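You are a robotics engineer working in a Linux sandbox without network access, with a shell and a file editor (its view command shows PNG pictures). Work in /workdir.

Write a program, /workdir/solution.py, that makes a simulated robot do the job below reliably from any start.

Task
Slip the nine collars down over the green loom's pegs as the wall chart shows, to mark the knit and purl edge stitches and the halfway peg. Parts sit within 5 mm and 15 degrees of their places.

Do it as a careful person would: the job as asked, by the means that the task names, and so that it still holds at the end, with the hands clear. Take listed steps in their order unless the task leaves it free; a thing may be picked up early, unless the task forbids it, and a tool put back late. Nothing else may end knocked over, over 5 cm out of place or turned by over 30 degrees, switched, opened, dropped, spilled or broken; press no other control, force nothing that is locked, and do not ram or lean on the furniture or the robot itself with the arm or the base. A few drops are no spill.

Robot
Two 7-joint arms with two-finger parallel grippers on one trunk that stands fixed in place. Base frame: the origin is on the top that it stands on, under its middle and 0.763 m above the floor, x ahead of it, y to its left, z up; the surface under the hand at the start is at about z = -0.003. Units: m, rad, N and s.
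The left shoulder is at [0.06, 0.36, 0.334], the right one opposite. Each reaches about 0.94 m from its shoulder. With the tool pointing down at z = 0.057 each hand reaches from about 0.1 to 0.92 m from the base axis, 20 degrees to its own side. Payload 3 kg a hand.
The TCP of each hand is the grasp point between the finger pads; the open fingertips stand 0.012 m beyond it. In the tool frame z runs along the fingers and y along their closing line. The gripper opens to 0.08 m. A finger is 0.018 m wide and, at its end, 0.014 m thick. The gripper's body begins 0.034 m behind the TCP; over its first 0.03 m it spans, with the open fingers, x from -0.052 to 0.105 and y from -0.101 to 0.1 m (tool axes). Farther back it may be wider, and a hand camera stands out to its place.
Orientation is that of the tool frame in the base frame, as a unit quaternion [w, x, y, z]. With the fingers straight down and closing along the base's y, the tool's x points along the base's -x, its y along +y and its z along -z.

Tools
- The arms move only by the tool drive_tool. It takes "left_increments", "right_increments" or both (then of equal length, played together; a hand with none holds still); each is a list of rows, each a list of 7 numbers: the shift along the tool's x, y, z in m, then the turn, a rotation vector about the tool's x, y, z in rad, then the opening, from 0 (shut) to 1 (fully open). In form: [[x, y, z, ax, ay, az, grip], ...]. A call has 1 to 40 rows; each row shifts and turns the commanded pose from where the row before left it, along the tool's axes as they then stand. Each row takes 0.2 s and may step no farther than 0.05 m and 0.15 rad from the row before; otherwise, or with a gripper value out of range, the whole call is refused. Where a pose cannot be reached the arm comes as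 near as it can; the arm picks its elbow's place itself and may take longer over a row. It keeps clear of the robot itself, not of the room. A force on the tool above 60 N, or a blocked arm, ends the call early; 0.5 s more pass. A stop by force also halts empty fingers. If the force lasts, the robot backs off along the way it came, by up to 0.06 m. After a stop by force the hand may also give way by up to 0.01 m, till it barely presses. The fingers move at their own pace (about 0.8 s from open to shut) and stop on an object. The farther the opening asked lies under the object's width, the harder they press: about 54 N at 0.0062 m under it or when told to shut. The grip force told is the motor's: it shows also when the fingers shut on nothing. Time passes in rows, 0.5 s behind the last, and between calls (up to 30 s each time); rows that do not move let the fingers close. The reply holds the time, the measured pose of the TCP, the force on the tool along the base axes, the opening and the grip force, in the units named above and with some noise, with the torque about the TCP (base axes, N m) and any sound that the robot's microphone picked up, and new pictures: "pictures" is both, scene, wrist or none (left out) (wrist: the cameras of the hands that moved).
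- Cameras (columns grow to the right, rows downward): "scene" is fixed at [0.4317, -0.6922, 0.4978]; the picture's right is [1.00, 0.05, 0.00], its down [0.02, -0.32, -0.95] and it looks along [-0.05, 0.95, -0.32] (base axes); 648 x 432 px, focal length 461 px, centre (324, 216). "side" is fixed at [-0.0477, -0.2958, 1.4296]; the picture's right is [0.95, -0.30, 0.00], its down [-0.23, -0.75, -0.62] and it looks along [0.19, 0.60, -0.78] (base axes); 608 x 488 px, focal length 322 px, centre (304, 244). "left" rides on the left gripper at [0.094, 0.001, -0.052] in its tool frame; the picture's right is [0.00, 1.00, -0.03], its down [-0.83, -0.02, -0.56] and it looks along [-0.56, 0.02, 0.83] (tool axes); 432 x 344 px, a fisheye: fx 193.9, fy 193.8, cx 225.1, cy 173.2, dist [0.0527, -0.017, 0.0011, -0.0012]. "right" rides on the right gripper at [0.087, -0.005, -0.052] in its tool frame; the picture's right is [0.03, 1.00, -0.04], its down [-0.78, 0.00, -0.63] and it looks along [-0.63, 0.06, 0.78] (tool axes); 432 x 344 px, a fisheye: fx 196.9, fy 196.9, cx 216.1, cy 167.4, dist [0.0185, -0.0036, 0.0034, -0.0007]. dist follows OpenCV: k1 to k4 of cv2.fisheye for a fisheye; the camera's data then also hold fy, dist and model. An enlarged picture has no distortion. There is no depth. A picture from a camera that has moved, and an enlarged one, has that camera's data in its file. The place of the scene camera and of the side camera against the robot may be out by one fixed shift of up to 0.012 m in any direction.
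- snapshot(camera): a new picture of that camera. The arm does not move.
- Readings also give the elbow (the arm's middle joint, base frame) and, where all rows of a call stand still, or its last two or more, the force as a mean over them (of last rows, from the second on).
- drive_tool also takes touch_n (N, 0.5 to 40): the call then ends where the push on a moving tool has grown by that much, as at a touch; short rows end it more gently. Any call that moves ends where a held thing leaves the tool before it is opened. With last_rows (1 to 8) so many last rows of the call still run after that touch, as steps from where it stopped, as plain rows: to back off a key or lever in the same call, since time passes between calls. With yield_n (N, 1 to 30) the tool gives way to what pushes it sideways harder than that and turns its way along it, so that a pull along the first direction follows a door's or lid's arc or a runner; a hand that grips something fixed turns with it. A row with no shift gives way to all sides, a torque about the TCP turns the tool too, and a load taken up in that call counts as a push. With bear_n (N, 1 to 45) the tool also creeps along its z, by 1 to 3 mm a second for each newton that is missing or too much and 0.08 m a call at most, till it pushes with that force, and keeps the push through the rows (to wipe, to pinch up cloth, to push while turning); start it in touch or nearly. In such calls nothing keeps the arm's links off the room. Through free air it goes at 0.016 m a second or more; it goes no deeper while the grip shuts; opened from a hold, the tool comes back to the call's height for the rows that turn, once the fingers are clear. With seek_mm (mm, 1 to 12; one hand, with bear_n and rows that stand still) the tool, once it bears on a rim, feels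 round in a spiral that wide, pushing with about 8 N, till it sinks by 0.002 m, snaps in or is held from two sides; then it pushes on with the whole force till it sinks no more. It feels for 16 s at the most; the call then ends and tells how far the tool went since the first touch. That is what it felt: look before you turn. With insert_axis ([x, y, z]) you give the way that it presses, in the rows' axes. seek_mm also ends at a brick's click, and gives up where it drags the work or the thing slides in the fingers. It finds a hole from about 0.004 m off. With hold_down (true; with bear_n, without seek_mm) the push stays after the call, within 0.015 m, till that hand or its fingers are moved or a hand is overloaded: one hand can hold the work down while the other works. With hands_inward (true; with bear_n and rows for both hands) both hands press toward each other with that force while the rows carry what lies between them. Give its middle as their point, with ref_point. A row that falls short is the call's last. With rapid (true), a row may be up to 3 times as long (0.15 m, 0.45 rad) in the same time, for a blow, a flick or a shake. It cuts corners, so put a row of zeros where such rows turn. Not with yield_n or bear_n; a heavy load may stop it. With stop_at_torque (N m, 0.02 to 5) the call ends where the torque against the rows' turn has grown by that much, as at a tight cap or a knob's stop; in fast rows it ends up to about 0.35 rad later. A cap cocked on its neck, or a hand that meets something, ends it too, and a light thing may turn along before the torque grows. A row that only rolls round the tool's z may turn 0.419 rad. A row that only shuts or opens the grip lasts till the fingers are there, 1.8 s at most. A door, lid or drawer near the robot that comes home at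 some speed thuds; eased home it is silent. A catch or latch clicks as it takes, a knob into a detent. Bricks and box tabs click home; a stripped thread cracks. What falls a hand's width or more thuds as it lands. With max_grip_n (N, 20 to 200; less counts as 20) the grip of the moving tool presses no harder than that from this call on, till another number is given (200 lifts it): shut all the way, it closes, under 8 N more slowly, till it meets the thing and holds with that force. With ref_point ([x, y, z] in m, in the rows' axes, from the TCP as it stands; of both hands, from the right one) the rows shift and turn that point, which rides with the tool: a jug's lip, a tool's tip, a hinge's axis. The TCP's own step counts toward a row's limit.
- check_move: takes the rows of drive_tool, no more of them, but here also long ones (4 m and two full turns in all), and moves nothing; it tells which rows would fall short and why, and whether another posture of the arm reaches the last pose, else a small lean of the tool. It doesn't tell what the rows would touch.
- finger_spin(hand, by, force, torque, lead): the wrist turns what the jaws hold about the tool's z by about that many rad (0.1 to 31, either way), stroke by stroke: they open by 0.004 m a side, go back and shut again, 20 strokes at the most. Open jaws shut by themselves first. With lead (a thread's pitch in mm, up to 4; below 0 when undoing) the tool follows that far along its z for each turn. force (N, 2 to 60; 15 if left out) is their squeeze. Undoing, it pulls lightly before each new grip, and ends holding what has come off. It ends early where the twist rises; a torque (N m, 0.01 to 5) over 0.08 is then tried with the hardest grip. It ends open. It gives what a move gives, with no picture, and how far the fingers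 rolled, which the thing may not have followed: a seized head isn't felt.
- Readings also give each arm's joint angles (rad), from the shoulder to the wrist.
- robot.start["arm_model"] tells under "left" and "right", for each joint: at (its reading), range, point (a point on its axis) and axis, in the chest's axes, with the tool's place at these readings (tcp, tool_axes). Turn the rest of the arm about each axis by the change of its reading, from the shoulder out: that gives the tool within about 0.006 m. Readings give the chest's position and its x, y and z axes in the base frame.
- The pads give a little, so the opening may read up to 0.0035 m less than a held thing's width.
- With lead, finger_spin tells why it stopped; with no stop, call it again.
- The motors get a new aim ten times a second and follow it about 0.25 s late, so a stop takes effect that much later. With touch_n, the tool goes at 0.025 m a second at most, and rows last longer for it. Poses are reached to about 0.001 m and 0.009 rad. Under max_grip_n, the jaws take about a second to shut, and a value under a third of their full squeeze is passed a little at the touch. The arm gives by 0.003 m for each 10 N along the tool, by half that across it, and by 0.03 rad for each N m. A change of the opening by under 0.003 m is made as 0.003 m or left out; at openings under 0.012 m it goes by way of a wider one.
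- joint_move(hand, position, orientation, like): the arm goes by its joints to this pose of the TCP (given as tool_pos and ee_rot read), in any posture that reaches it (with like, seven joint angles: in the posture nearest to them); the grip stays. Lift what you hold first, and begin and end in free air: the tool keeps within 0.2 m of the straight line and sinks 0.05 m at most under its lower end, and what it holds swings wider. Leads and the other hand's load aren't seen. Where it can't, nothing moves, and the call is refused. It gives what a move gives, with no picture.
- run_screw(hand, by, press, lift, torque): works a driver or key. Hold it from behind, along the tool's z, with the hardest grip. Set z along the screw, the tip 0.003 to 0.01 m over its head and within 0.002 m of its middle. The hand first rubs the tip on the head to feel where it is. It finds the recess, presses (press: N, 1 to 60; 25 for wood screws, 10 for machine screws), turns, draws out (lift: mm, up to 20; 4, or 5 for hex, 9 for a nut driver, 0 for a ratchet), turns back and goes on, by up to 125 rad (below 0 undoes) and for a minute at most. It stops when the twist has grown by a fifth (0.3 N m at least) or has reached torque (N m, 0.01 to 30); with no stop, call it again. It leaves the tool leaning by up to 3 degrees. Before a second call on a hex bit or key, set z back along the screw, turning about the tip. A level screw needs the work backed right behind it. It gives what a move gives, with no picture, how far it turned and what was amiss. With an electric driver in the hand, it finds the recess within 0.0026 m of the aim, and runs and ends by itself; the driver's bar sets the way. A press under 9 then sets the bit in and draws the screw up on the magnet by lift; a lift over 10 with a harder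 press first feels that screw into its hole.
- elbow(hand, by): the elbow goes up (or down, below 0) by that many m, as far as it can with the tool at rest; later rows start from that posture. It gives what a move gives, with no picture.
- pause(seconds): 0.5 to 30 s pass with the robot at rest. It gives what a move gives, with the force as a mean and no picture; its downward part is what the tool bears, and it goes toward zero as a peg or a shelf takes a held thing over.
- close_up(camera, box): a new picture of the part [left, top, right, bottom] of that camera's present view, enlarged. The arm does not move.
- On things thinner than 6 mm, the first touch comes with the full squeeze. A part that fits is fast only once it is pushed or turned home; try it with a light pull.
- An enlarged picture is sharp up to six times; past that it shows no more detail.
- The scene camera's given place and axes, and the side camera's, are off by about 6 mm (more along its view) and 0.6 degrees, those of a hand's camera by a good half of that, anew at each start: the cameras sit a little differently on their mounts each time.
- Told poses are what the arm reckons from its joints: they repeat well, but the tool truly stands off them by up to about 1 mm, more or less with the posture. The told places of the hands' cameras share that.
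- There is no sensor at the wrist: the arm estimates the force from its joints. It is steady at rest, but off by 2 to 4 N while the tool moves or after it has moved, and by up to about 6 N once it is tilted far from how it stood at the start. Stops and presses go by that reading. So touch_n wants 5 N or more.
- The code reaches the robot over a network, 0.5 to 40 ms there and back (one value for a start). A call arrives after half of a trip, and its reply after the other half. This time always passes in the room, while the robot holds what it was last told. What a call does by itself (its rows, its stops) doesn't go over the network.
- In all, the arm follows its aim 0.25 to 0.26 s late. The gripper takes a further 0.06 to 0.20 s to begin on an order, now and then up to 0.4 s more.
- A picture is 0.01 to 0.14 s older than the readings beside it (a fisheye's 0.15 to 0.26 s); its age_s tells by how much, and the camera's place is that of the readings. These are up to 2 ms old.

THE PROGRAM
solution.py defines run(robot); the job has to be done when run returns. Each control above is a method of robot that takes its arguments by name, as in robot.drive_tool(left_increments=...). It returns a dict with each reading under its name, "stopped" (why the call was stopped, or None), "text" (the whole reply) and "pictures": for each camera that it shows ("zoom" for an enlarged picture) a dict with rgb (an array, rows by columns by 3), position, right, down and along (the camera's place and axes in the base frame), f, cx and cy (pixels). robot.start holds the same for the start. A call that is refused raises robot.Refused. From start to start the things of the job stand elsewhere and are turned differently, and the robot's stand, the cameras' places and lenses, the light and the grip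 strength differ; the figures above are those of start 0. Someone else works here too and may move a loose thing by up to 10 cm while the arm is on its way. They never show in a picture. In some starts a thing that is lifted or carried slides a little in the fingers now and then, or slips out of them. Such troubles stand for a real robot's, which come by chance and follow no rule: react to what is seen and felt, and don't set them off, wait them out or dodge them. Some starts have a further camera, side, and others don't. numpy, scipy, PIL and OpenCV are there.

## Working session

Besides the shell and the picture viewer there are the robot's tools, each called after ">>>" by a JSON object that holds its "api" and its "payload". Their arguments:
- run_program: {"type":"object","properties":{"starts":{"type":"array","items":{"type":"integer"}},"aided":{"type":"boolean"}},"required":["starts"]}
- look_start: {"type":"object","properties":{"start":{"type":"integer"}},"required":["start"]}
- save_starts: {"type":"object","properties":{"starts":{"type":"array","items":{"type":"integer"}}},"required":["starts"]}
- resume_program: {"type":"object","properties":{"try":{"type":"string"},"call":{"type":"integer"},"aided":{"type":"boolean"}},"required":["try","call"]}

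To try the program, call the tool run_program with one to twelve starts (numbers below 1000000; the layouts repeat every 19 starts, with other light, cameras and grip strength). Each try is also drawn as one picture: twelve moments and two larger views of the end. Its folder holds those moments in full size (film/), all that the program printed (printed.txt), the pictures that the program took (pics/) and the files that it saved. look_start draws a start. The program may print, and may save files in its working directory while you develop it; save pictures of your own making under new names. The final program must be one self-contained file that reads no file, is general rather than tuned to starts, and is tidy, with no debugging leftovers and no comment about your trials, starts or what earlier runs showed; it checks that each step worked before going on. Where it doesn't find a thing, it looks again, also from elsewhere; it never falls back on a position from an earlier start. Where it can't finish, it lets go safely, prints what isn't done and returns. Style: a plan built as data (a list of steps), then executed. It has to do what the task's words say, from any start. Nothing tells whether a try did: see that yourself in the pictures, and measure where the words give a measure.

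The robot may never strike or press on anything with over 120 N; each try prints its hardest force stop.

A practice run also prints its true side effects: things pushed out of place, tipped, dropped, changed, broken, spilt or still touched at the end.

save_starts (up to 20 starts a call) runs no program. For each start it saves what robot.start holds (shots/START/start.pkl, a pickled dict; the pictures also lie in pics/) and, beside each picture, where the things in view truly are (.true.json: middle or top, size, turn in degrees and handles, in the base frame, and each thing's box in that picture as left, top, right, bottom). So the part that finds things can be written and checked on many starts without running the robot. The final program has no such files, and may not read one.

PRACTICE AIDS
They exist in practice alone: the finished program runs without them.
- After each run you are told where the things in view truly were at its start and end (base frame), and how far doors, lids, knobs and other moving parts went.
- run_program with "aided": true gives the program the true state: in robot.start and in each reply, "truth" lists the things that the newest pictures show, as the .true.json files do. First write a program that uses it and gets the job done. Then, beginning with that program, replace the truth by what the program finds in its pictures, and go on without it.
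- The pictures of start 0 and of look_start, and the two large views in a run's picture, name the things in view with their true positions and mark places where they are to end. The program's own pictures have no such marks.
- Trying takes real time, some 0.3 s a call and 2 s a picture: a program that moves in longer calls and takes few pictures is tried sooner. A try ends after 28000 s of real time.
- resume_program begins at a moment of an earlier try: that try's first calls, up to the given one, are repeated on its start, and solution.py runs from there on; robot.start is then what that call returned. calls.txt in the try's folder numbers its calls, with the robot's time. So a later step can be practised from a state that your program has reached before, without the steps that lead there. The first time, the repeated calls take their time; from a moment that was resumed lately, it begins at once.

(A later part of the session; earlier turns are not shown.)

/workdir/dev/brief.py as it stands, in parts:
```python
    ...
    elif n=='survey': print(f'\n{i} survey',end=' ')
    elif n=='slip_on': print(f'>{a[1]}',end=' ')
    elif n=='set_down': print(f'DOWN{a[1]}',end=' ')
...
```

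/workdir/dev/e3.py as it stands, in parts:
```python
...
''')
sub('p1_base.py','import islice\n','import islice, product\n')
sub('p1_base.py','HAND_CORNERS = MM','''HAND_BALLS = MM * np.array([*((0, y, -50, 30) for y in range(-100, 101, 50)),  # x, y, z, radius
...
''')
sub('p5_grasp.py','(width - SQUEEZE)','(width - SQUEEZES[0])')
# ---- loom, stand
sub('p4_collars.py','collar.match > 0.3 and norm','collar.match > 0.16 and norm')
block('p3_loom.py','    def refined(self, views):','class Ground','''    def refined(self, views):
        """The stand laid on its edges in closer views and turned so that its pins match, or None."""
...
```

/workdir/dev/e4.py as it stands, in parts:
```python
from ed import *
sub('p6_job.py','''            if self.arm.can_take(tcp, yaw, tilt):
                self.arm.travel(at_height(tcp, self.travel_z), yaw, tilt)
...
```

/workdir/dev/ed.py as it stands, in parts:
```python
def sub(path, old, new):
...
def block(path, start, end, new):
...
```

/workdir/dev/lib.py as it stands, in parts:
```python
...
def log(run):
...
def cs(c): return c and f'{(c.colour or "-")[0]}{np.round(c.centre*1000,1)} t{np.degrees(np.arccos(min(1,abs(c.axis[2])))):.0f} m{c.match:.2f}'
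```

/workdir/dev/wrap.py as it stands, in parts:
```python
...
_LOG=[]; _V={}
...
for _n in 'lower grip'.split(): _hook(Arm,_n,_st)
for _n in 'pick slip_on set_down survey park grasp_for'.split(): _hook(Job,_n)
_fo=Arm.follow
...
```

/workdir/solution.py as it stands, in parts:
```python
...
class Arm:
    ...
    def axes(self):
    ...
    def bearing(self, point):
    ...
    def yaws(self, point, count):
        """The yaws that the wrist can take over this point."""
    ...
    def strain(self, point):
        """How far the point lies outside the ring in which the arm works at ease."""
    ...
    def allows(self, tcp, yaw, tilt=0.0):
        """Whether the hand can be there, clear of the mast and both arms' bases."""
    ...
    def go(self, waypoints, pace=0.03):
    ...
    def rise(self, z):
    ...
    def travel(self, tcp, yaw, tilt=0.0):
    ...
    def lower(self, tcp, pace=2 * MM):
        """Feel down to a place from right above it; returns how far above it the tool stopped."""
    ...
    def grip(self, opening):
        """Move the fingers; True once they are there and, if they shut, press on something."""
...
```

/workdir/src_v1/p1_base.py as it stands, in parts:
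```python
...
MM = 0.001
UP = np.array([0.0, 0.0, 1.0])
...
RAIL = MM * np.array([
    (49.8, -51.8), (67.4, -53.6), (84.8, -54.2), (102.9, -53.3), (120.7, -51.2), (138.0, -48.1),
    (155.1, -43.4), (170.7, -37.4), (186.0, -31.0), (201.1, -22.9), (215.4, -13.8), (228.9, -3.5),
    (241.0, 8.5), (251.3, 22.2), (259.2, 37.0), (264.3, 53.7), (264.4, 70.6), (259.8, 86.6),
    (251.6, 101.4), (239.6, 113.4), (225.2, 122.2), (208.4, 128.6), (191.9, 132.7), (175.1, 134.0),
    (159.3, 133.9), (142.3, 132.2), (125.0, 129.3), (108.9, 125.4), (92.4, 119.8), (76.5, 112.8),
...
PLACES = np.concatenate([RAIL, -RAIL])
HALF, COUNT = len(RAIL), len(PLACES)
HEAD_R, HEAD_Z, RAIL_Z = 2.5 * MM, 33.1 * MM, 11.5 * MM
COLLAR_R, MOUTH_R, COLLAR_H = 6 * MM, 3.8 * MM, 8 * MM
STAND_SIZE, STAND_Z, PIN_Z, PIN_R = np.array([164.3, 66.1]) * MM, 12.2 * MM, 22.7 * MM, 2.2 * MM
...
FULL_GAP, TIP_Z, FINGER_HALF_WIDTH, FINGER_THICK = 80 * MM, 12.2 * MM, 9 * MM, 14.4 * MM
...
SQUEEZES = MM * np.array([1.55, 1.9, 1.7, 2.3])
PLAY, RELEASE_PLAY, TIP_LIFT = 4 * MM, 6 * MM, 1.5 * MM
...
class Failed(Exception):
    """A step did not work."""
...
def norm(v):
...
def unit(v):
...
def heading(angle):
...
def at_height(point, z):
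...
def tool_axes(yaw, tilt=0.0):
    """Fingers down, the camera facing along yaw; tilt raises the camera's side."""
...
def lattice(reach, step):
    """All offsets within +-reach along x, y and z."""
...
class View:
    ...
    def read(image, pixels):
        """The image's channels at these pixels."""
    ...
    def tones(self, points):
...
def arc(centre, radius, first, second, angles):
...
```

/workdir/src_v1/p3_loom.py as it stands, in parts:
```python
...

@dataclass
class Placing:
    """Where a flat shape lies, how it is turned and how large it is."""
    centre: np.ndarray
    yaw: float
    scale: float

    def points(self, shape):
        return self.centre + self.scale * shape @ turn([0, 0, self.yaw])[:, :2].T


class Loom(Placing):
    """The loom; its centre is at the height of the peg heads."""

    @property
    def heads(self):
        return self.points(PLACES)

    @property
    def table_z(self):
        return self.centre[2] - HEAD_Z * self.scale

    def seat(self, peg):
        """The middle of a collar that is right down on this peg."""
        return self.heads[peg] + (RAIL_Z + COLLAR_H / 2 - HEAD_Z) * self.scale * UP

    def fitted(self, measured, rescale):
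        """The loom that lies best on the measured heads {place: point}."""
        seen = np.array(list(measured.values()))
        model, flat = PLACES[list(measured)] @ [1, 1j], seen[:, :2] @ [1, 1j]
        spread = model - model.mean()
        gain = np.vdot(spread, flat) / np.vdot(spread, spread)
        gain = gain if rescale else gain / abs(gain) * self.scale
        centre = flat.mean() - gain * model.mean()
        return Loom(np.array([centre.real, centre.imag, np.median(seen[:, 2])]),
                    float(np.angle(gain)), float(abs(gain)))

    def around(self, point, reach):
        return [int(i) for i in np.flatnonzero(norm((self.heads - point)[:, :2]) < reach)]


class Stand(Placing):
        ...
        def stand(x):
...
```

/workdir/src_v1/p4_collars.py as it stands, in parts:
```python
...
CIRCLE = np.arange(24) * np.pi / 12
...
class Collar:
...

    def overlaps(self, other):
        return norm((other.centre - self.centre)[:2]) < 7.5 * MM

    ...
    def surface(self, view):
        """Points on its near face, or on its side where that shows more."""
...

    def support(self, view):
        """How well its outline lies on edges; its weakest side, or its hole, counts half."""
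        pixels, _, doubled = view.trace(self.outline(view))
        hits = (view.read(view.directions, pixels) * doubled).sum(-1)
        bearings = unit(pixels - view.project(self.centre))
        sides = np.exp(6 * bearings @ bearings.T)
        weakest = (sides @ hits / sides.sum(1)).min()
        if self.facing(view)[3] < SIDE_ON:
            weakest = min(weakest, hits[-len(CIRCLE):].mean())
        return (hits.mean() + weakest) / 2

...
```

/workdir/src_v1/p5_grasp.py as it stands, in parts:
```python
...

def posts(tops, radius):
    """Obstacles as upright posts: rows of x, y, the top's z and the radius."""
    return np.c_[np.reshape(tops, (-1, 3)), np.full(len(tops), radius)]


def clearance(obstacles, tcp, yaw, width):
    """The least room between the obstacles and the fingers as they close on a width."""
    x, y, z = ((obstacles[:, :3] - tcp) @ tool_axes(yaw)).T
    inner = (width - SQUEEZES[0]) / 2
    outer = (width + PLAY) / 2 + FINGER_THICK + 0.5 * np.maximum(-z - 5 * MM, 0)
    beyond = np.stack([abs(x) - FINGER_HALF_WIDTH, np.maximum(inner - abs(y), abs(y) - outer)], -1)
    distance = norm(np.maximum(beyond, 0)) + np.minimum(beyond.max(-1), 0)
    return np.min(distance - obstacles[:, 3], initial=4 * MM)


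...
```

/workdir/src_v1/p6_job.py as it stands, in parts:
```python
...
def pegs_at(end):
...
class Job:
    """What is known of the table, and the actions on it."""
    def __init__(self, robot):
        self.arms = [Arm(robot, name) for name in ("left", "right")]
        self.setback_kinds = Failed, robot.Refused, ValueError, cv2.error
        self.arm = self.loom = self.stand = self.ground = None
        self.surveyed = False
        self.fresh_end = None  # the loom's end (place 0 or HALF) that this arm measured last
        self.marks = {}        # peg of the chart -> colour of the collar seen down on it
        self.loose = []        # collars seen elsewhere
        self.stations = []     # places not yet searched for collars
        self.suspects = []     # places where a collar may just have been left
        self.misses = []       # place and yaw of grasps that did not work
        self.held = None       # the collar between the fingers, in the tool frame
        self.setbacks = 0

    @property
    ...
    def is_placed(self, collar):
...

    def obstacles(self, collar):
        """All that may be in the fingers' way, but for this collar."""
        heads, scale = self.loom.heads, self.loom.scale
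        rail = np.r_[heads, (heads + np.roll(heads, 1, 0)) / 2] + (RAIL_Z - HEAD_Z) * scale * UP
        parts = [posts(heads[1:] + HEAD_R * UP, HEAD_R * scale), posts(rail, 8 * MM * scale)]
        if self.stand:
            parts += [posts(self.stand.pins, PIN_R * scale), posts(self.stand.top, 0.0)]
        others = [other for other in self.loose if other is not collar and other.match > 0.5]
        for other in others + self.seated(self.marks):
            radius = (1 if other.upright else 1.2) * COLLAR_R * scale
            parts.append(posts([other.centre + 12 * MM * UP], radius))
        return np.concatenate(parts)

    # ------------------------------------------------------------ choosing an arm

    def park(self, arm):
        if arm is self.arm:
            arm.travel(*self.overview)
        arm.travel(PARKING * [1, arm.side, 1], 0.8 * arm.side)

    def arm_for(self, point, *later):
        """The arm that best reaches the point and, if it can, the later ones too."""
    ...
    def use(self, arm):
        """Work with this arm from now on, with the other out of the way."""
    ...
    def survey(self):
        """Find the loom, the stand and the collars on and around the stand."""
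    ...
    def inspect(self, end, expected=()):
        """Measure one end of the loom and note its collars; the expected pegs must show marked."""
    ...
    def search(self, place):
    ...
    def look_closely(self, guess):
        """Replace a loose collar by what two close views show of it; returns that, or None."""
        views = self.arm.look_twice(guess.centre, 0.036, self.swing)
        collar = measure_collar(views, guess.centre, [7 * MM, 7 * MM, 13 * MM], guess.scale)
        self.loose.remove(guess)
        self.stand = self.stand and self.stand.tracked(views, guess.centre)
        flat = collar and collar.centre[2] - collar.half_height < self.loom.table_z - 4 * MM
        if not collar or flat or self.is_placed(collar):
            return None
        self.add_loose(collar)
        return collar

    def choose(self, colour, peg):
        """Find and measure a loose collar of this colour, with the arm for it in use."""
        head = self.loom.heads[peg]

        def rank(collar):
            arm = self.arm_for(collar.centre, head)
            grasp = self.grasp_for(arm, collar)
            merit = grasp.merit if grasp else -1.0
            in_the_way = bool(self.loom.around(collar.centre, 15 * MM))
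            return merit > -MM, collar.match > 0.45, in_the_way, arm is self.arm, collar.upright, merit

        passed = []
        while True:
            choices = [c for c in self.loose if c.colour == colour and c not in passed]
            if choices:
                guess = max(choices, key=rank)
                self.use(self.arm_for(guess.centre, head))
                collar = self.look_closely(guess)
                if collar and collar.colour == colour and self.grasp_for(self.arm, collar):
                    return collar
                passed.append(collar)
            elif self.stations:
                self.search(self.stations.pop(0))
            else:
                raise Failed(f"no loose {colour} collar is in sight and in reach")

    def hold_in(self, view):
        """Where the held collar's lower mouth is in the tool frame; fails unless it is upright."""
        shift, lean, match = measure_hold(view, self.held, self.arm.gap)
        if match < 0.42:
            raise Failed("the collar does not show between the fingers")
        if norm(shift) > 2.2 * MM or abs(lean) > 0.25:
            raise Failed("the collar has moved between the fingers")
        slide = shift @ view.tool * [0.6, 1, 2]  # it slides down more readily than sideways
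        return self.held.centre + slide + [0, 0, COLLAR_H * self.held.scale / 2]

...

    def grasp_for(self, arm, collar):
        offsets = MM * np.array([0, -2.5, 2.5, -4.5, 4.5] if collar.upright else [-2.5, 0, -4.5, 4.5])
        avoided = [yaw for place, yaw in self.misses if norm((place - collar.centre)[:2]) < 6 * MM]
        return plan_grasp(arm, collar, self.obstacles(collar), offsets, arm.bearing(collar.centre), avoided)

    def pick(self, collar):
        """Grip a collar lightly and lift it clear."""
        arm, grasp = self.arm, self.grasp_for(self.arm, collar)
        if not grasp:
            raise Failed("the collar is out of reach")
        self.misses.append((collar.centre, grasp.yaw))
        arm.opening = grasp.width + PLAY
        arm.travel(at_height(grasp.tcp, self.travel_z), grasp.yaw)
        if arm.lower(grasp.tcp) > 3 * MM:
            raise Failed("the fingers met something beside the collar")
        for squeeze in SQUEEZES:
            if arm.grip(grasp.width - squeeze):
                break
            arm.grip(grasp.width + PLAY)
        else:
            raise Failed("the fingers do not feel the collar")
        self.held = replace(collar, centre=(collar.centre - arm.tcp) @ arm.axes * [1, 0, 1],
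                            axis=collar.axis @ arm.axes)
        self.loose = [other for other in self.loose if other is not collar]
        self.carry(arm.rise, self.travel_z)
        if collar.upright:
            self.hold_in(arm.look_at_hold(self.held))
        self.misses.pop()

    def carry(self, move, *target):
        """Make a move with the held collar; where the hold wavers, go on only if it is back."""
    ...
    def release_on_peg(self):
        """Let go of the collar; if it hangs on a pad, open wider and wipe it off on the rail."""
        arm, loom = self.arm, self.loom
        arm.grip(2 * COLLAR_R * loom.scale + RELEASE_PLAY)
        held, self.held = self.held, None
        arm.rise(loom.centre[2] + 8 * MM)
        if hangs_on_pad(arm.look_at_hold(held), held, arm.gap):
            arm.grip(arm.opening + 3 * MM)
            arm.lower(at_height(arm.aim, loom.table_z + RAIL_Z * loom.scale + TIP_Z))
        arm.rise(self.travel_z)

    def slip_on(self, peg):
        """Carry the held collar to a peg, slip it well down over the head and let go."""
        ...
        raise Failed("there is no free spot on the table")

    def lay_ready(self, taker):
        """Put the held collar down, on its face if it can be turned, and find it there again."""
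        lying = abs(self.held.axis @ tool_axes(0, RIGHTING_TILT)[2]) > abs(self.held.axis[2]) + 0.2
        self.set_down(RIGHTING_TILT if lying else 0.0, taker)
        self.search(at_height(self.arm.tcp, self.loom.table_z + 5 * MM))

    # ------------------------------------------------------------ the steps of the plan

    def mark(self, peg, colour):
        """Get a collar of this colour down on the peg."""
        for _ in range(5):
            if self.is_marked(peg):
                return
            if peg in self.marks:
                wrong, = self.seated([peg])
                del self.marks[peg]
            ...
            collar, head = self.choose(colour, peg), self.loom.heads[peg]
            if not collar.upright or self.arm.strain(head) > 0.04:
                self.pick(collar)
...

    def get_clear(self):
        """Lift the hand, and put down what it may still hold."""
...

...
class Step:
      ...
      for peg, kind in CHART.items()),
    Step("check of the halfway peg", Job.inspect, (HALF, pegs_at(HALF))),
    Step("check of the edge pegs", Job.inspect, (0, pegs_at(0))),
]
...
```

View /workdir/v/a.png

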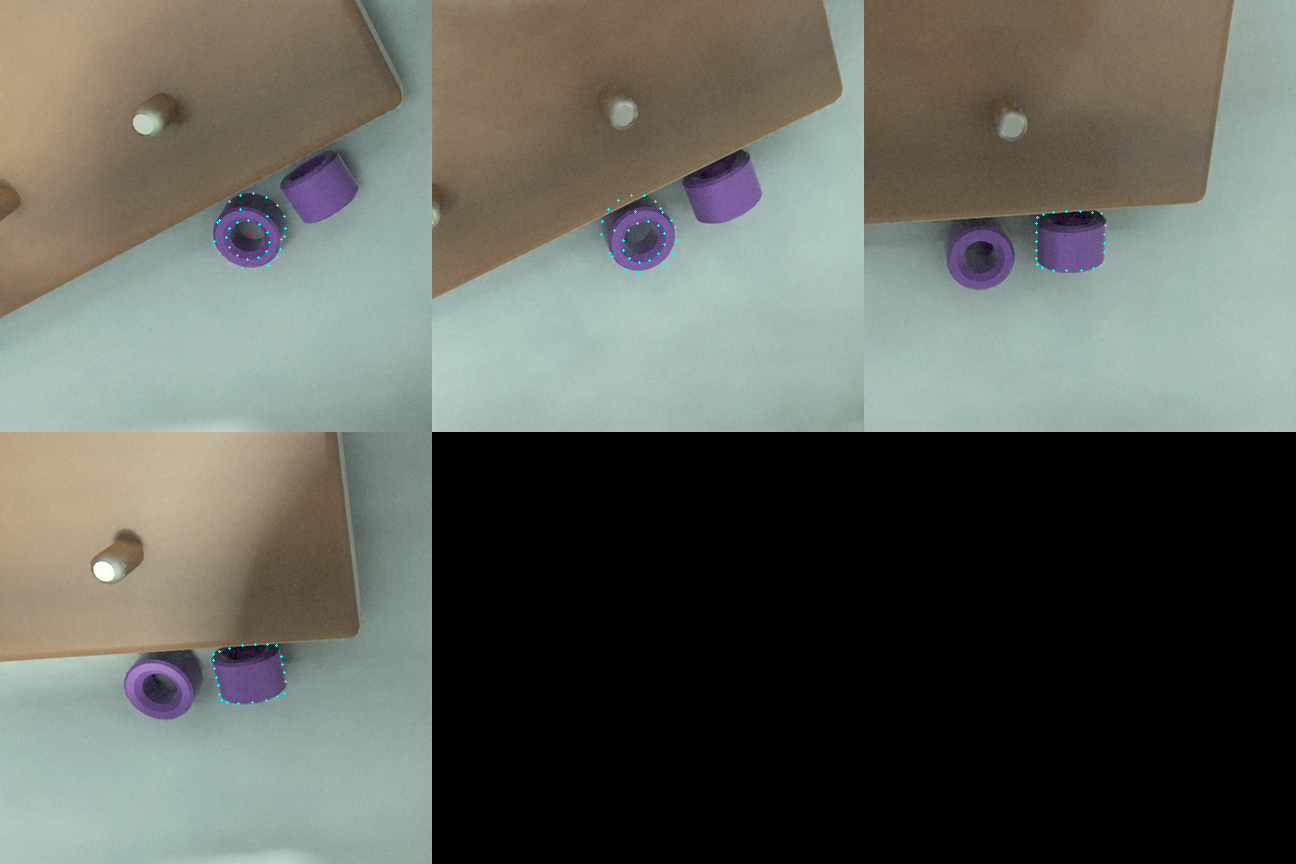

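```bash
cd /workdir && cat > /tmp/e.py <<'E'
import sys; sys.path.insert(0,'dev')
from ed import *
# ---- collars
block('p4_collars.py','    @property\n    def half_height','    def overlaps','''    @property
    def half_height(self):
        return self.extent(UP) / 2

    def extent(self, direction):
        cos = min(abs(self.axis @ direction), 1.0)
        return self.scale * (COLLAR_H * cos + 2 * COLLAR_R * np.sqrt(1 - cos ** 2))

''')
sub('p4_collars.py','''    def support(self, view):''','''    def blending(self, view):
        """On how many sides its own tone goes on beyond it, as with a pattern and not a thing."""
        around = np.stack([arc(self.centre, radius, *view.axes[:2], CIRCLE)[0]
                           for radius in np.linspace(1.5, 2.7, 10) * COLLAR_R * self.scale])
        unlike = norm(view.tones(around) - np.median(view.tones(self.surface(view)), 0))
        return np.mean(unlike.min(0) < 0.2)

    def stands_out(self, views):
        return self.match > 0.63 or np.mean([self.blending(view) for view in views]) < 0.36

    def support(self, view):''')
# ---- grasp
block('p5_grasp.py','@dataclass\nclass Grasp','def posts','''@dataclass
class Grasp:
    """A pose of the upright tool around a collar."""
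    tcp: np.ndarray
    yaw: float
    span: float   # of the collar between the fingers, as it lies
    width: float  # once the fingers have turned it straight
    merit: float


''')
block('p5_grasp.py','def clearance',None,'''def clearance(obstacles, tcp, yaw, span, width):
    """The least room between the obstacles and the fingers as they close from span to width."""
    x, y, z = ((obstacles[:, :3] - tcp) @ tool_axes(yaw)).T
    inner = (width - SQUEEZES[0]) / 2
    outer = (span + PLAY) / 2 + FINGER_THICK + 0.5 * np.maximum(-z - 5 * MM, 0)
    beyond = np.stack([abs(x) - FINGER_HALF_WIDTH, np.maximum(inner - abs(y), abs(y) - outer)], -1)
    distance = norm(np.maximum(beyond, 0)) + np.minimum(beyond.max(-1), 0)
    return np.min(distance - obstacles[:, 3], initial=4 * MM)


def plan_grasp(arm, collar, obstacles, offsets, wanted_yaw, avoided_yaws=()):
    """The roomiest grasp with the collar at one of these offsets along the tool's x, or None.

    Offsets near the first are preferred. A collar that is not upright is gripped across its
    axis or, failing that, by its faces.
    """
    foot = collar.centre[2] - collar.half_height
    z = max(foot + TIP_LIFT, collar.centre[2] - 2.5 * MM) + TIP_Z
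    distance = norm(obstacles[:, :2] - collar.centre[:2])
    near = obstacles[(3.5 * MM < distance) & (distance < 0.05) & (obstacles[:, 2] > foot + 4 * MM)]
    grasps = []
    for yaw in arm.yaws(collar.centre, 93):
        span = width = 2 * COLLAR_R * collar.scale
        cost = 0.15 * MM * abs(yaw - wanted_yaw)
        cost += 2 * MM * sum(abs(np.sin(yaw - avoided)) < 0.25 for avoided in avoided_yaws)
        if not collar.upright:
            closing = heading(yaw + np.pi / 2)
            askew, span = abs(collar.axis @ closing), collar.extent(closing)
            width = width if askew < 0.45 else COLLAR_H * collar.scale
            cost += np.interp(askew, [0, 0.45, 0.8, 1], [0, 6.5 * MM, 6.5 * MM, 4.5 * MM])
        for offset in offsets:
            tcp = at_height(collar.centre + offset * heading(yaw), z)
            room = clearance(near, tcp, yaw, span, width)
            if room > -2.5 * MM and arm.allows(tcp, yaw):
                merit = min(room, 2 * room) - cost - 0.4 * abs(offset - offsets[0])
                merit -= max(abs(offset) - 4.5 * MM, 0)  # only the pads' edges would hold it
                grasps.append(Grasp(tcp, yaw, span, width, merit))
    return max(grasps, key=lambda grasp: grasp.merit, default=None)
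''')
# ---- loom
sub('p3_loom.py','''    def seat(self, peg):''','''    @property
    def rails(self):
        """Points along the middle of the rails' tops."""
        points = self.points(np.r_[PLACES, (PLACES + np.roll(PLACES, 1, 0)) / 2])
        return points + (RAIL_Z - HEAD_Z) * self.scale * UP

    def seat(self, peg):''')
# ---- job
block('p6_job.py','    def obstacles(self','    # ------------------------------------------------------------ choosing','''    def surroundings(self, collar):
        """The stand and the loose collars as obstacles, but for this collar."""
        parts, scale = [posts([], 0.0)], self.loom.scale
        if self.stand:
            parts += [posts(self.stand.pins, PIN_R * scale), posts(self.stand.top, 0.0)]
        for other in self.loose:
            if other is not collar and other.match > 0.5:
                radius = (1 if other.upright else 1.2) * COLLAR_R * scale
                parts.append(posts([other.centre + 12 * MM * UP], radius))
        return np.concatenate(parts)

    def obstacles(self, collar):
        """All that may be in the fingers' way, but for this collar."""
        loom, scale = self.loom, self.loom.scale
        tops = [loom.seat(peg) + COLLAR_H / 2 * UP for peg in self.marks]
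        return np.r_[posts(loom.heads[1:] + HEAD_R * UP, HEAD_R * scale),
                     posts(loom.rails, RAIL_R * scale), posts(tops, COLLAR_R * scale),
                     self.surroundings(collar)]

''')
sub('p1_base.py','HEAD_R, HEAD_Z, RAIL_Z = 2.5 * MM, 33.1 * MM, 11.5 * MM','MIDDLE_PEG = 36  # it and the peg opposite flank the loom\'s middle\nHEAD_R, HEAD_Z, RAIL_R, RAIL_Z = 2.5 * MM, 33.1 * MM, 8 * MM, 11.5 * MM')
sub('p6_job.py','if not collar or flat or self.is_placed(collar):','if not collar or flat or self.is_placed(collar) or not collar.stands_out(views):')
block('p6_job.py','        passed = []\n','    def hold_in','''        passed = []
        while True:
            choices = [c for c in self.loose if c.colour == colour and c not in passed]
            hemmed = [c for c in passed if self.loom.around(c.centre, 30 * MM)]
            if choices:
                guess = max(choices, key=rank)
                self.use(self.arm_for(guess.centre, head))
                collar = self.look_closely(guess)
                if collar and collar.colour == colour:
                    if self.grasp_for(self.arm, collar):
                        return collar
                    passed.append(collar)
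            elif hemmed:
                return max(hemmed, key=lambda collar: collar.match)
            elif self.stations:
                self.search(self.stations.pop(0))
            else:
                raise Failed(f"no loose {colour} collar is in sight and in reach")

''')
block('p6_job.py','    def grasp_for','    def pick','''    def grasp_for(self, arm, collar):
        offsets = MM * np.array([0 if collar.upright else -2.5, 0, -2.5, 2.5, -4.5, 4.5, -6.5, 6.5])
        avoided = [yaw for place, yaw in self.misses if norm((place - collar.centre)[:2]) < 6 * MM]
        if len(avoided) > 1 and self.loom.around(collar.centre, 30 * MM) and self.is_on_table(collar):
            return None
        return plan_grasp(arm, collar, self.obstacles(collar), offsets, arm.bearing(collar.centre),
                          avoided)

''')
sub('p6_job.py','''    def surroundings(self''','''    def is_on_table(self, collar):
        return collar.centre[2] < self.loom.table_z + 12 * MM

    def surroundings(self''')
sub('p6_job.py','arm.opening = grasp.width + PLAY\n','arm.opening = grasp.span + PLAY\n')
sub('p6_job.py','            arm.grip(grasp.width + PLAY)','            arm.grip(grasp.span + PLAY)')
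sub('p6_job.py','''RAIL_Z * loom.scale + TIP_Z))
        arm.rise(self.travel_z)
''','''RAIL_Z * loom.scale + TIP_Z))
        arm.rise(self.travel_z)
        arm.opening += RELEASE_PLAY  # the jaws make only large changes exactly
''')
sub('p6_job.py','''    # ------------------------------------------------------------ the steps of the plan
''','''    def move_loom(self, shift):
        """Lift the loom by the two pegs at its middle and set it down so far aside."""
        self.use(self.arm_for(self.loom.centre))
        self.inspect(0)
        arm, loom = self.arm, self.loom
        across = 2 * (loom.heads[MIDDLE_PEG] - loom.centre)
        tcp = at_height(loom.centre, loom.rails[0, 2] + TIP_LIFT + TIP_Z)
        yaw = min((yaw for yaw in arm.yaws(tcp, 93) if arm.allows(tcp + shift, yaw)),
                  key=lambda yaw: abs(unit(across) @ heading(yaw)) + 0.03 * abs(yaw - arm.bearing(tcp)))
        arm.opening = wide = norm(across) + 14 * MM
        arm.travel(at_height(tcp, self.travel_z), yaw)
        if arm.lower(tcp) > 3 * MM:
            raise Failed("the fingers met something on the loom")
        try:
            arm.grip(norm(across) - MM)
            if arm.gap < norm(across):
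                raise Failed("the fingers do not hold the loom")
            arm.go([(place + 25 * MM * UP, yaw, 0.0) for place in (tcp, tcp + shift)], 2.5 * MM)
        finally:
            arm.lower(at_height(arm.aim, tcp[2]))
            arm.grip(wide)
            moved = at_height(arm.tcp - tcp, 0)
            self.loom, self.aside = replace(loom, centre=loom.centre + moved), self.aside + moved
        arm.rise(self.travel_z)
        self.survey()

    def uncover(self, collar):
        """Move the loom away from a collar that lies in its slot or too close beside it."""
        loom, things = self.loom, self.surroundings(collar)
        webs = loom.points(np.linspace(-1, 1, 15)[:, None] * RAIL[-1])
        body = np.r_[loom.rails, webs]
        tree = KDTree(body[:, :2])

        def merit(shift):
            moved = body + shift
            freed = tree.query((collar.centre - shift)[:2])[0]
            room = np.min(tree.query(things[:, :2] - shift[:2])[0] - things[:, 3], initial=12 * MM)
            covered = (tree.query(moved[:, :2])[0] > 0.02) & (self.ground.read(self.ground.room, moved) < 4 * MM)
            return min(freed, 32 * MM) + 3 * room - 0.3 * MM * covered.sum() - 0.05 * norm(shift)

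        places = lattice([0.045, 0.045, 0], 5 * MM).reshape(-1, 3)
        self.suspects, self.misses = [collar.centre], []
        self.move_loom(max(places[norm(places) < 0.043] - self.aside, key=merit))

    # ------------------------------------------------------------ the steps of the plan
''')
sub('p6_job.py','''            if not collar.upright or self.arm.strain(head) > 0.04:''','''            if not self.grasp_for(self.arm, collar):
                self.uncover(collar)
                continue
            if not collar.upright or self.arm.strain(head) > 0.04:''')
sub('p6_job.py','''    def get_clear(self):''','''    def put_loom_back(self):
        if norm(self.aside) > 3 * MM:
            self.move_loom(-self.aside)

    def check(self, end):
        """See that the collars at this end of the loom are still down on their pegs."""
        self.inspect(end, list(filter(self.is_marked, pegs_at(end))))

    def get_clear(self):''')
sub('p6_job.py','''        self.setbacks = 0
''','''        self.aside = np.zeros(3)  # how far the loom has been moved to uncover collars
        self.setbacks = 0
''')
sub('p6_job.py','''    Step("check of the halfway peg", Job.inspect, (HALF, pegs_at(HALF))),
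    Step("check of the edge pegs", Job.inspect, (0, pegs_at(0))),''','''    Step("loom back in its place", Job.put_loom_back, ()),
    Step("check of the halfway peg", Job.check, (HALF,)),
    Step("check of the edge pegs", Job.check, (0,)),''')
E
python3 /tmp/e.py && cat > dev/slot.py <<'E'


PATIENCE=8
_so=Job.slip_on; _n=0
def _s(self,peg):
    global _n
    if peg==3 and _n<1:
        _n+=1; a=self.arm; h=self.loom.heads
        k=int(self.loom.centre[0]*1e7)%3
        p=[(h[2]+h[135])/2,(h[5]+h[132])/2,(h[1]+h[136])/2][k]
        self.carry(a.travel,at_height(p,a.aim[2]),a.yaw); a.lower(at_height(p,p[2]+.017)); o=a.opening; a.grip(o+.008); a.opening=o; a.rise(self.travel_z)
        _LOG.append(['DROP',[p],None,None]); print('drop at',p.round(3))
    _so(self,peg)
Job.slip_on=_s
E
sed -i "s/'pick slip_on set_down survey park grasp_for'/'pick slip_on set_down survey park grasp_for move_loom'/" dev/wrap.py
sed -i "s/    elif n=='slip_on': print(f'>{a\[1\]}',end=' ')/&\n    elif n=='move_loom': print(f'\\\\n{i} MOVE',a[1]*1000,end=' ')/" dev/brief.py
cat src/p*.py dev/wrap.py dev/slot.py > solution.py; python3 -c "import solution"; grep -n MOVE dev/brief.py
```

```text
11:    elif n=='move_loom': print(f'\n{i} MOVE',a[1]*1000,end=' ')
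```

>>> {"api": "run_program", "payload": {"starts": [2,6,12]}}

```text
start 2: the program ran to its end; ended at 3072 s after 2638 calls; force stops 0; side effects: none; picture: runs/040_start2/film.png
truly, at the start (base frame, m): serpentine knitting loom middle [0.354, 0.109, 0.015], turned -84.0 degrees; knit peg collar middle [0.204, 0.004, 0.014], turned 2.0 degrees; purl peg collar middle [0.208, 0.046, 0.014], turned 47.0 degrees; knit peg collar middle [0.25, -0.011, 0.014], turned 67.0 degrees; purl peg collar middle [0.224, -0.115, 0.014], turned 119.0 degrees; knit peg collar middle [0.232, -0.089, 0.014], turned -10.0 degrees; purl peg collar middle [0.202, -0.028, 0.014], turned 152.0 degrees; knit peg collar middle [0.254, -0.069, 0.014], turned -102.0 degrees; purl peg collar middle [0.223, -0.052, 0.014], turned -163.0 degrees; halfway peg collar middle [0.254, -0.044, 0.014], turned 111.0 degrees; leftover yarn middle [0.657, -0.312, 0.016]; bead jar lid middle [0.77, -0.143, 0.086], turned -54.0 degrees; spot key middle [0.511, -0.204, 0.01], slid to -0.0 (shut 0.0, open 0.001); lamp key middle [0.516, -0.183, 0.01], slid to -0.0 (shut 0.0, open 0.001); lamp remote middle [0.516, -0.178, 0.003], turned -103.0 degrees; bead jar middle [0.77, -0.143, 0.044], turned -54.0 degrees
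truly, at the end (base frame, m): serpentine knitting loom middle [0.396, 0.125, 0.02], turned -84.0 degrees; knit peg collar middle [0.353, 0.014, 0.019], turned -31.0 degrees; purl peg collar middle [0.378, 0.049, 0.018], turned 53.0 degrees; knit peg collar middle [0.349, 0.05, 0.018], turned 70.0 degrees; purl peg collar middle [0.349, 0.032, 0.02], turned 134.0 degrees; knit peg collar middle [0.323, 0.024, 0.001], turned -11.0 degrees; purl peg collar middle [0.356, -0.004, 0.019], turned 139.0 degrees; knit peg collar middle [0.379, 0.031, 0.019], turned -90.0 degrees; purl peg collar middle [0.363, 0.078, 0.018], turned -136.0 degrees; crochet hook middle [0.589, 0.018, 0.0], turned -79.0 degrees; crochet hook middle [0.625, 0.009, 0.001], turned -88.0 degrees; pencil middle [0.652, 0.144, 0.001], turned 15.0 degrees; hook pot middle [0.696, 0.08, 0.041], turned -86.0 degrees; collar stand middle [0.236, -0.03, 0.009], turned -83.0 degrees; pattern sheet middle [0.627, 0.309, -0.003], its own corners [[0.535, 0.4, -0.003], [0.572, 0.193, -0.003], [0.718, 0.219, -0.003], [0.681, 0.426, -0.003]], 100% lying open; lamp remote middle [0.515, -0.178, 0.006], turned -106.0 degrees
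truly, parts that move: spot key slides from 0 (shut) to 1 (open) mm: -0 at the start, -0 to -0 on the way, -0 at the end; lamp key slides from 0 (shut) to 1 (open) mm: -0 at the start, -0 to -0 on the way, -0 at the end; yarn scale tare button slides from 0 (shut) to 2 (open) mm: -0 at the start, -0 to -0 on the way, -0 at the end; count key slides from 0 (shut) to 1 (open) mm: -0 at the start, -0 to -0 on the way, -0 at the end; winder spindle turns from 0 (shut) to 360 (open) degrees: 0 at the start, 0 to 0 on the way, 0 at the end; winder crank turns from 0 (shut) to 360 (open) degrees: 0 at the start, 0 to 0 on the way, 0 at the end
drop at [0.322 0.025 0.03 ]
Setback (knit collar on peg 3): the collar does not show between the fingers
Setback (knit collar on peg 136): no loose purple collar is in sight and in reach
Setback (knit collar on peg 136): no loose purple collar is in sight and in reach
Setback (knit collar on peg 136): the arm fell short
Setback (knit collar on peg 136): no loose purple collar is in sight and in reach
Setback (knit collar on peg 136): the collar has moved between the fingers
Setback (knit collar on peg 136): no loose purple collar is in sight and in reach
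Setback (knit collar on peg 136): no loose purple collar is in sight and in reach
Setback (knit collar on peg 136): the fingers do not feel the collar
Not done: knit collar on peg 136

start 6: the program ran to its end; ended at 743 s after 605 calls; force stops 0; side effects: none; picture: runs/040_start6/film.png
truly, at the start (base frame, m): serpentine knitting loom middle [0.328, 0.224, 0.013], turned -86.0 degrees; purl peg collar middle [0.191, 0.143, 0.012], turned -95.0 degrees; crochet hook middle [0.5, 0.109, 0.0], turned -88.0 degrees; bead jar lid middle [0.655, -0.05, 0.086], turned -53.0 degrees; crochet hook middle [0.571, 0.092, 0.001], turned -90.0 degrees; lamp remote middle [0.501, -0.05, 0.003], turned -149.0 degrees; pattern sheet middle [0.564, 0.413, -0.003], its own corners [[0.475, 0.505, -0.003], [0.508, 0.297, -0.002], [0.654, 0.321, -0.003], [0.621, 0.528, -0.003]], 100% lying open; bead jar middle [0.655, -0.05, 0.044], turned -53.0 degrees; hook pot middle [0.66, 0.195, 0.046], turned -87.0 degrees; notions dish middle [0.665, 0.07, 0.014], turned -85.0 degrees; pencil middle [0.561, 0.27, 0.001], turned -9.0 degrees; loom hook middle [0.188, 0.56, 0.003], turned 27.0 degrees; yarn needle middle [0.191, 0.605, -0.001], turned -12.0 degrees; ring stitch marker middle [0.265, -0.12, -0.002], turned 19.0 degrees; leftover yarn middle [0.606, -0.214, 0.017]; collar stand middle [0.173, 0.098, 0.008], turned -81.0 degrees
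truly, at the end (base frame, m): serpentine knitting loom middle [0.325, 0.225, 0.013], turned -86.0 degrees; knit peg collar middle [0.304, 0.173, 0.011], turned -52.0 degrees; purl peg collar middle [0.284, 0.11, 0.011], turned 99.0 degrees; knit peg collar middle [0.282, 0.127, 0.011], turned -105.0 degrees; purl peg collar middle [0.293, 0.184, 0.011], turned 49.0 degrees; knit peg collar middle [0.28, 0.159, 0.011], turned 86.0 degrees; purl peg collar middle [0.28, 0.144, 0.013], turned -173.0 degrees; knit peg collar middle [0.306, 0.141, 0.011], turned -72.0 degrees; purl peg collar middle [0.306, 0.157, 0.011], turned 90.0 degrees; halfway peg collar middle [0.371, 0.273, 0.011], turned -150.0 degrees; crochet hook middle [0.5, 0.109, 0.0], turned -88.0 degrees; crochet hook middle [0.571, 0.092, 0.001], turned -90.0 degrees; lamp key middle [0.497, -0.053, 0.01], slid to -0.0 (shut 0.0, open 0.001); lamp remote middle [0.501, -0.05, 0.003], turned -149.0 degrees; spot key middle [0.478, -0.065, 0.01], slid to -0.0 (shut 0.0, open 0.001); pencil middle [0.561, 0.27, 0.001], turned -9.0 degrees
truly, parts that move: spot key slides from 0 (shut) to 1 (open) mm: -0 at the start, -0 to -0 on the way, -0 at the end; lamp key slides from 0 (shut) to 1 (open) mm: -0 at the start, -0 to -0 on the way, -0 at the end; count key slides from 0 (shut) to 1 (open) mm: -0 at the start, -0 to -0 on the way, -0 at the end
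drop at [0.295 0.15  0.027]
Setback (knit collar on peg 3): the collar has moved between the fingers
All nine collars are down on their pegs.

start 12: the program ran to its end; ended at 684 s after 598 calls; force stops 0; side effects: none; picture: runs/040_start12/film.png
truly, at the start (base frame, m): serpentine knitting loom middle [0.351, 0.044, 0.016], turned -93.0 degrees; bead jar lid middle [0.692, -0.275, 0.088], turned -54.0 degrees; bead jar middle [0.692, -0.275, 0.046], turned -54.0 degrees; pattern sheet middle [0.651, 0.2, -0.001], its own corners [[0.575, 0.303, -0.001], [0.579, 0.093, -0.001], [0.727, 0.097, -0.001], [0.723, 0.307, -0.001]], 100% lying open; lamp key middle [0.446, -0.307, 0.012], slid to -0.0 (shut 0.0, open 0.001); leftover yarn middle [0.622, -0.433, 0.018]; spot key middle [0.444, -0.329, 0.012], slid to -0.0 (shut 0.0, open 0.001); lamp remote middle [0.446, -0.302, 0.005], turned -96.0 degrees; notions dish middle [0.725, -0.158, 0.015], turned -139.0 degrees; crochet hook middle [0.568, -0.106, 0.002], turned -97.0 degrees; crochet hook middle [0.603, -0.096, 0.003], turned -97.0 degrees; pencil middle [0.661, 0.048, 0.003], turned -3.0 degrees; hook pot middle [0.684, -0.027, 0.047], turned -95.0 degrees; winder spindle middle [0.629, -0.595, 0.079], turned to 0.0 degrees (shut 0.0, open 360.0)
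truly, at the end (base frame, m): serpentine knitting loom middle [0.356, 0.048, 0.016], turned -92.0 degrees; knit peg collar middle [0.302, -0.017, 0.014], turned 48.0 degrees; purl peg collar middle [0.329, -0.022, 0.014], turned -36.0 degrees; knit peg collar middle [0.327, -0.039, 0.014], turned 101.0 degrees; purl peg collar middle [0.3, -0.034, 0.016], turned -133.0 degrees; knit peg collar middle [0.329, -0.004, 0.014], turned 129.0 degrees; purl peg collar middle [0.318, 0.009, 0.014], turned 158.0 degrees; knit peg collar middle [0.301, -0.052, 0.014], turned -134.0 degrees; purl peg collar middle [0.301, -0.069, 0.014], turned 173.0 degrees; pencil middle [0.661, 0.048, 0.003], turned -3.0 degrees; pattern sheet middle [0.651, 0.2, -0.001], its own corners [[0.575, 0.303, -0.001], [0.579, 0.093, -0.001], [0.727, 0.097, -0.001], [0.723, 0.307, -0.001]], 100% lying open; crochet hook middle [0.568, -0.106, 0.002], turned -97.0 degrees; hook pot middle [0.684, -0.027, 0.047], turned -95.0 degrees; crochet hook middle [0.603, -0.096, 0.003], turned -97.0 degrees; collar stand middle [0.223, -0.056, 0.01], turned -86.0 degrees; loom hook middle [0.297, 0.407, 0.005], turned -21.0 degrees
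truly, parts that move: lamp key slides from 0 (shut) to 1 (open) mm: -0 at the start, -0 to -0 on the way, -0 at the end; spot key slides from 0 (shut) to 1 (open) mm: -0 at the start, -0 to -0 on the way, -0 at the end; winder spindle turns from 0 (shut) to 360 (open) degrees: 0 at the start, 0 to 0 on the way, 0 at the end; count key slides from 0 (shut) to 1 (open) mm: -0 at the start, -0 to -0 on the way, -0 at the end
drop at [ 0.313 -0.03   0.03 ]
Setback (knit collar on peg 3): the collar does not show between the fingers
All nine collars are down on their pegs.
```

```bash
cd /workdir && python3 dev/brief.py runs/040* | sed -E 's/(\(none[0-9]+\) ){3,}/(nones) /g' | grep -A3 -E "==|MOVE" | cut -c1-170; python3 - <<'E'
import sys; sys.path.insert(0,'dev')
from lib import *
L=log('runs/040_start2')
for i,(n,a,r,x) in enumerate(L):
    if n=='grip' and a[1]>.024: print(i,a[1],x[:3])
    if n=='find_collars' and norm(a[1][:2]-[.323,.024])<.11: print(i,a[1]*1000,[cs(c) for c in r if norm(c.centre[:2]-[.323,.024])<.012])
    if n=='measure_collar' and norm(a[1][:2]-[.323,.024])<.012: print(i,a[1]*1000,cs(r))
    if i>700: break
E
```

```text
== runs/040_start12 (194, 54)
0 survey 
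24 p (248,-120,15) mer4.0 lo0.5,1 g10.3:10.3/2 mh.5,.0,.99 >1 mh.5,.1,.95 dr0.1 lo0.2,-0/5N HANGS 1:0.9 lo0.4,1 loom5.2 
56 w (197,18,15) mer4.0 lo0.5,-0 g10.3:10.3/2 mh.3,.0,.97 >2 mh.3,.0,.77 dr0.4 lo0.1,-0/5N   
--
247 MOVE [ 40. -10.   0.] lo0.5,-0 g45.4:51.1/42! lo0.3,0/42N 
261 survey 
282 p (314,-29,3) mer3.9 lo0.1,1 g10.3:10.7/1 mh.3,.1,.84 >136 mh.4,.0,.98 dr0.3 lo0.2,1/6N  1:0.5 (none309) 
316 w (247,-35,15) mer2.8 lo0.4,1 g10.3:10.7/1 mh.5,.0,.96 >137 mh.5,.0,.86 dr0.5 lo0.1,0/5N  1:0.5 1:0.4 loom2.1 
--
362 MOVE [-40.29   9.98  -0.  ] loom2.8 lo0.1,-0 g45.4:51.1/42! lo1.0,1/42N 
376 survey loom2.6 
== runs/040_start2 (299, 395)
0 survey 
24 p (251,-11,13) mer4.0 lo0.4,1 g10.8:11.3/23 mh-.1,.0,.94 >1 mh-.1,.0,.88 dr0.7 lo0.5,-0/23N  3:0.5 
57 w (225,-115,13) mer4.0 lo0.5,1 g10.8:10.7/3 mh-.1,.0,.94 >2 mh-.1,.1,.82 dr0.2 lo0.3,-1/8N  3:0.4 4:0.4 
--
1406 MOVE [40. 15.  0.] lo0.3,0 g47.4:53.4/64! lo0.9,5/64N STOP  the force on the tool c 
1421 survey (nones) 
1492 p (398,-275,5) mer-4.0 [F] lo0.5,2 g10.8:11.0/0! g10.5:10.7/0! g10.7:10.1/0! g10.1:10.1/0! 
== runs/040_start6 (194, 42)
0 survey 
24 p (163,66,13) mer4.0 lo0.7,-0 g9.5:10.1/3 mh1.0,.1,.92 >1 mh1.0,.1,.96 dr0.3 lo0.4,1/4N  4:0.4 4:0.5 
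58 w (168,37,12) mer4.0 lo0.7,1 g9.5:10.1/1 mh1.0,.1,.91 >2 mh.7,.0,.97 dr0.0 lo0.7,0/2N  5:0.5 
--
252 MOVE [40. -5.  0.] lo0.6,0 g42.6:48.5/23! lo0.5,4/23N STOP  the force on the tool c 
267 survey 
288 p (293,150,1) mer3.9 lo0.8,1 g9.6:10.1/3 mh.5,.1,.82 >136 mh.2,.1,.88 dr0.2 lo0.5,-0/5N  0:0.4 
316 w (191,143,12) mer2.4 lo0.3,-1 g9.6:10.3/3 mh.4,.1,.98 >137 mh.4,.0,.91 dr0.1 lo0.2,-0/4N  4:0.4 5:0.5 
--
361 MOVE [-39.75   4.61  -0.  ] loom2.7 lo0.5,-0 g42.6:48.5/20! lo0.5,0/20N 
375 survey loom1.7 
6 [229.58  45.84   5.8 ] []
104 [228.9   45.08   5.07] ['w[322.1  24.3   5.1] t14 m0.36']
106 [311.3   -1.4    5.07] ['p[322.2  24.3   5.1] t6 m0.69']
107 [401.4   -1.1    5.07] ['p[326.2  23.3   5.1] t3 m0.50']
243 [322.55  24.98  -0.23] None
244 [228.9   45.08   5.07] ['w[321.4  25.    5.1] t16 m0.53']
246 [377.89  62.45   5.07] ['p[323.7  25.6   5.1] t13 m0.59']
248 [322.71  24.98   1.11] None
448 [228.1   46.72   6.05] ['w[322.   22.8   6.1] t11 m0.49']
486 [228.1   46.72   6.05] ['p[320.9  24.1   6. ] t18 m0.47']
488 [377.08  64.16   6.05] ['p[323.6  25.5   6. ] t6 m0.43']
599 [228.88  45.61   5.19] []
614 [227.97  44.54   5.79] ['w[312.8  24.8   5.8] t87 m0.43', 'w[322.2  24.4   5.8] t10 m0.47']
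671 [227.97  44.54   5.79] []
673 [376.98  61.71   5.79] ['p[323.7  25.1   5.8] t10 m0.44']
```

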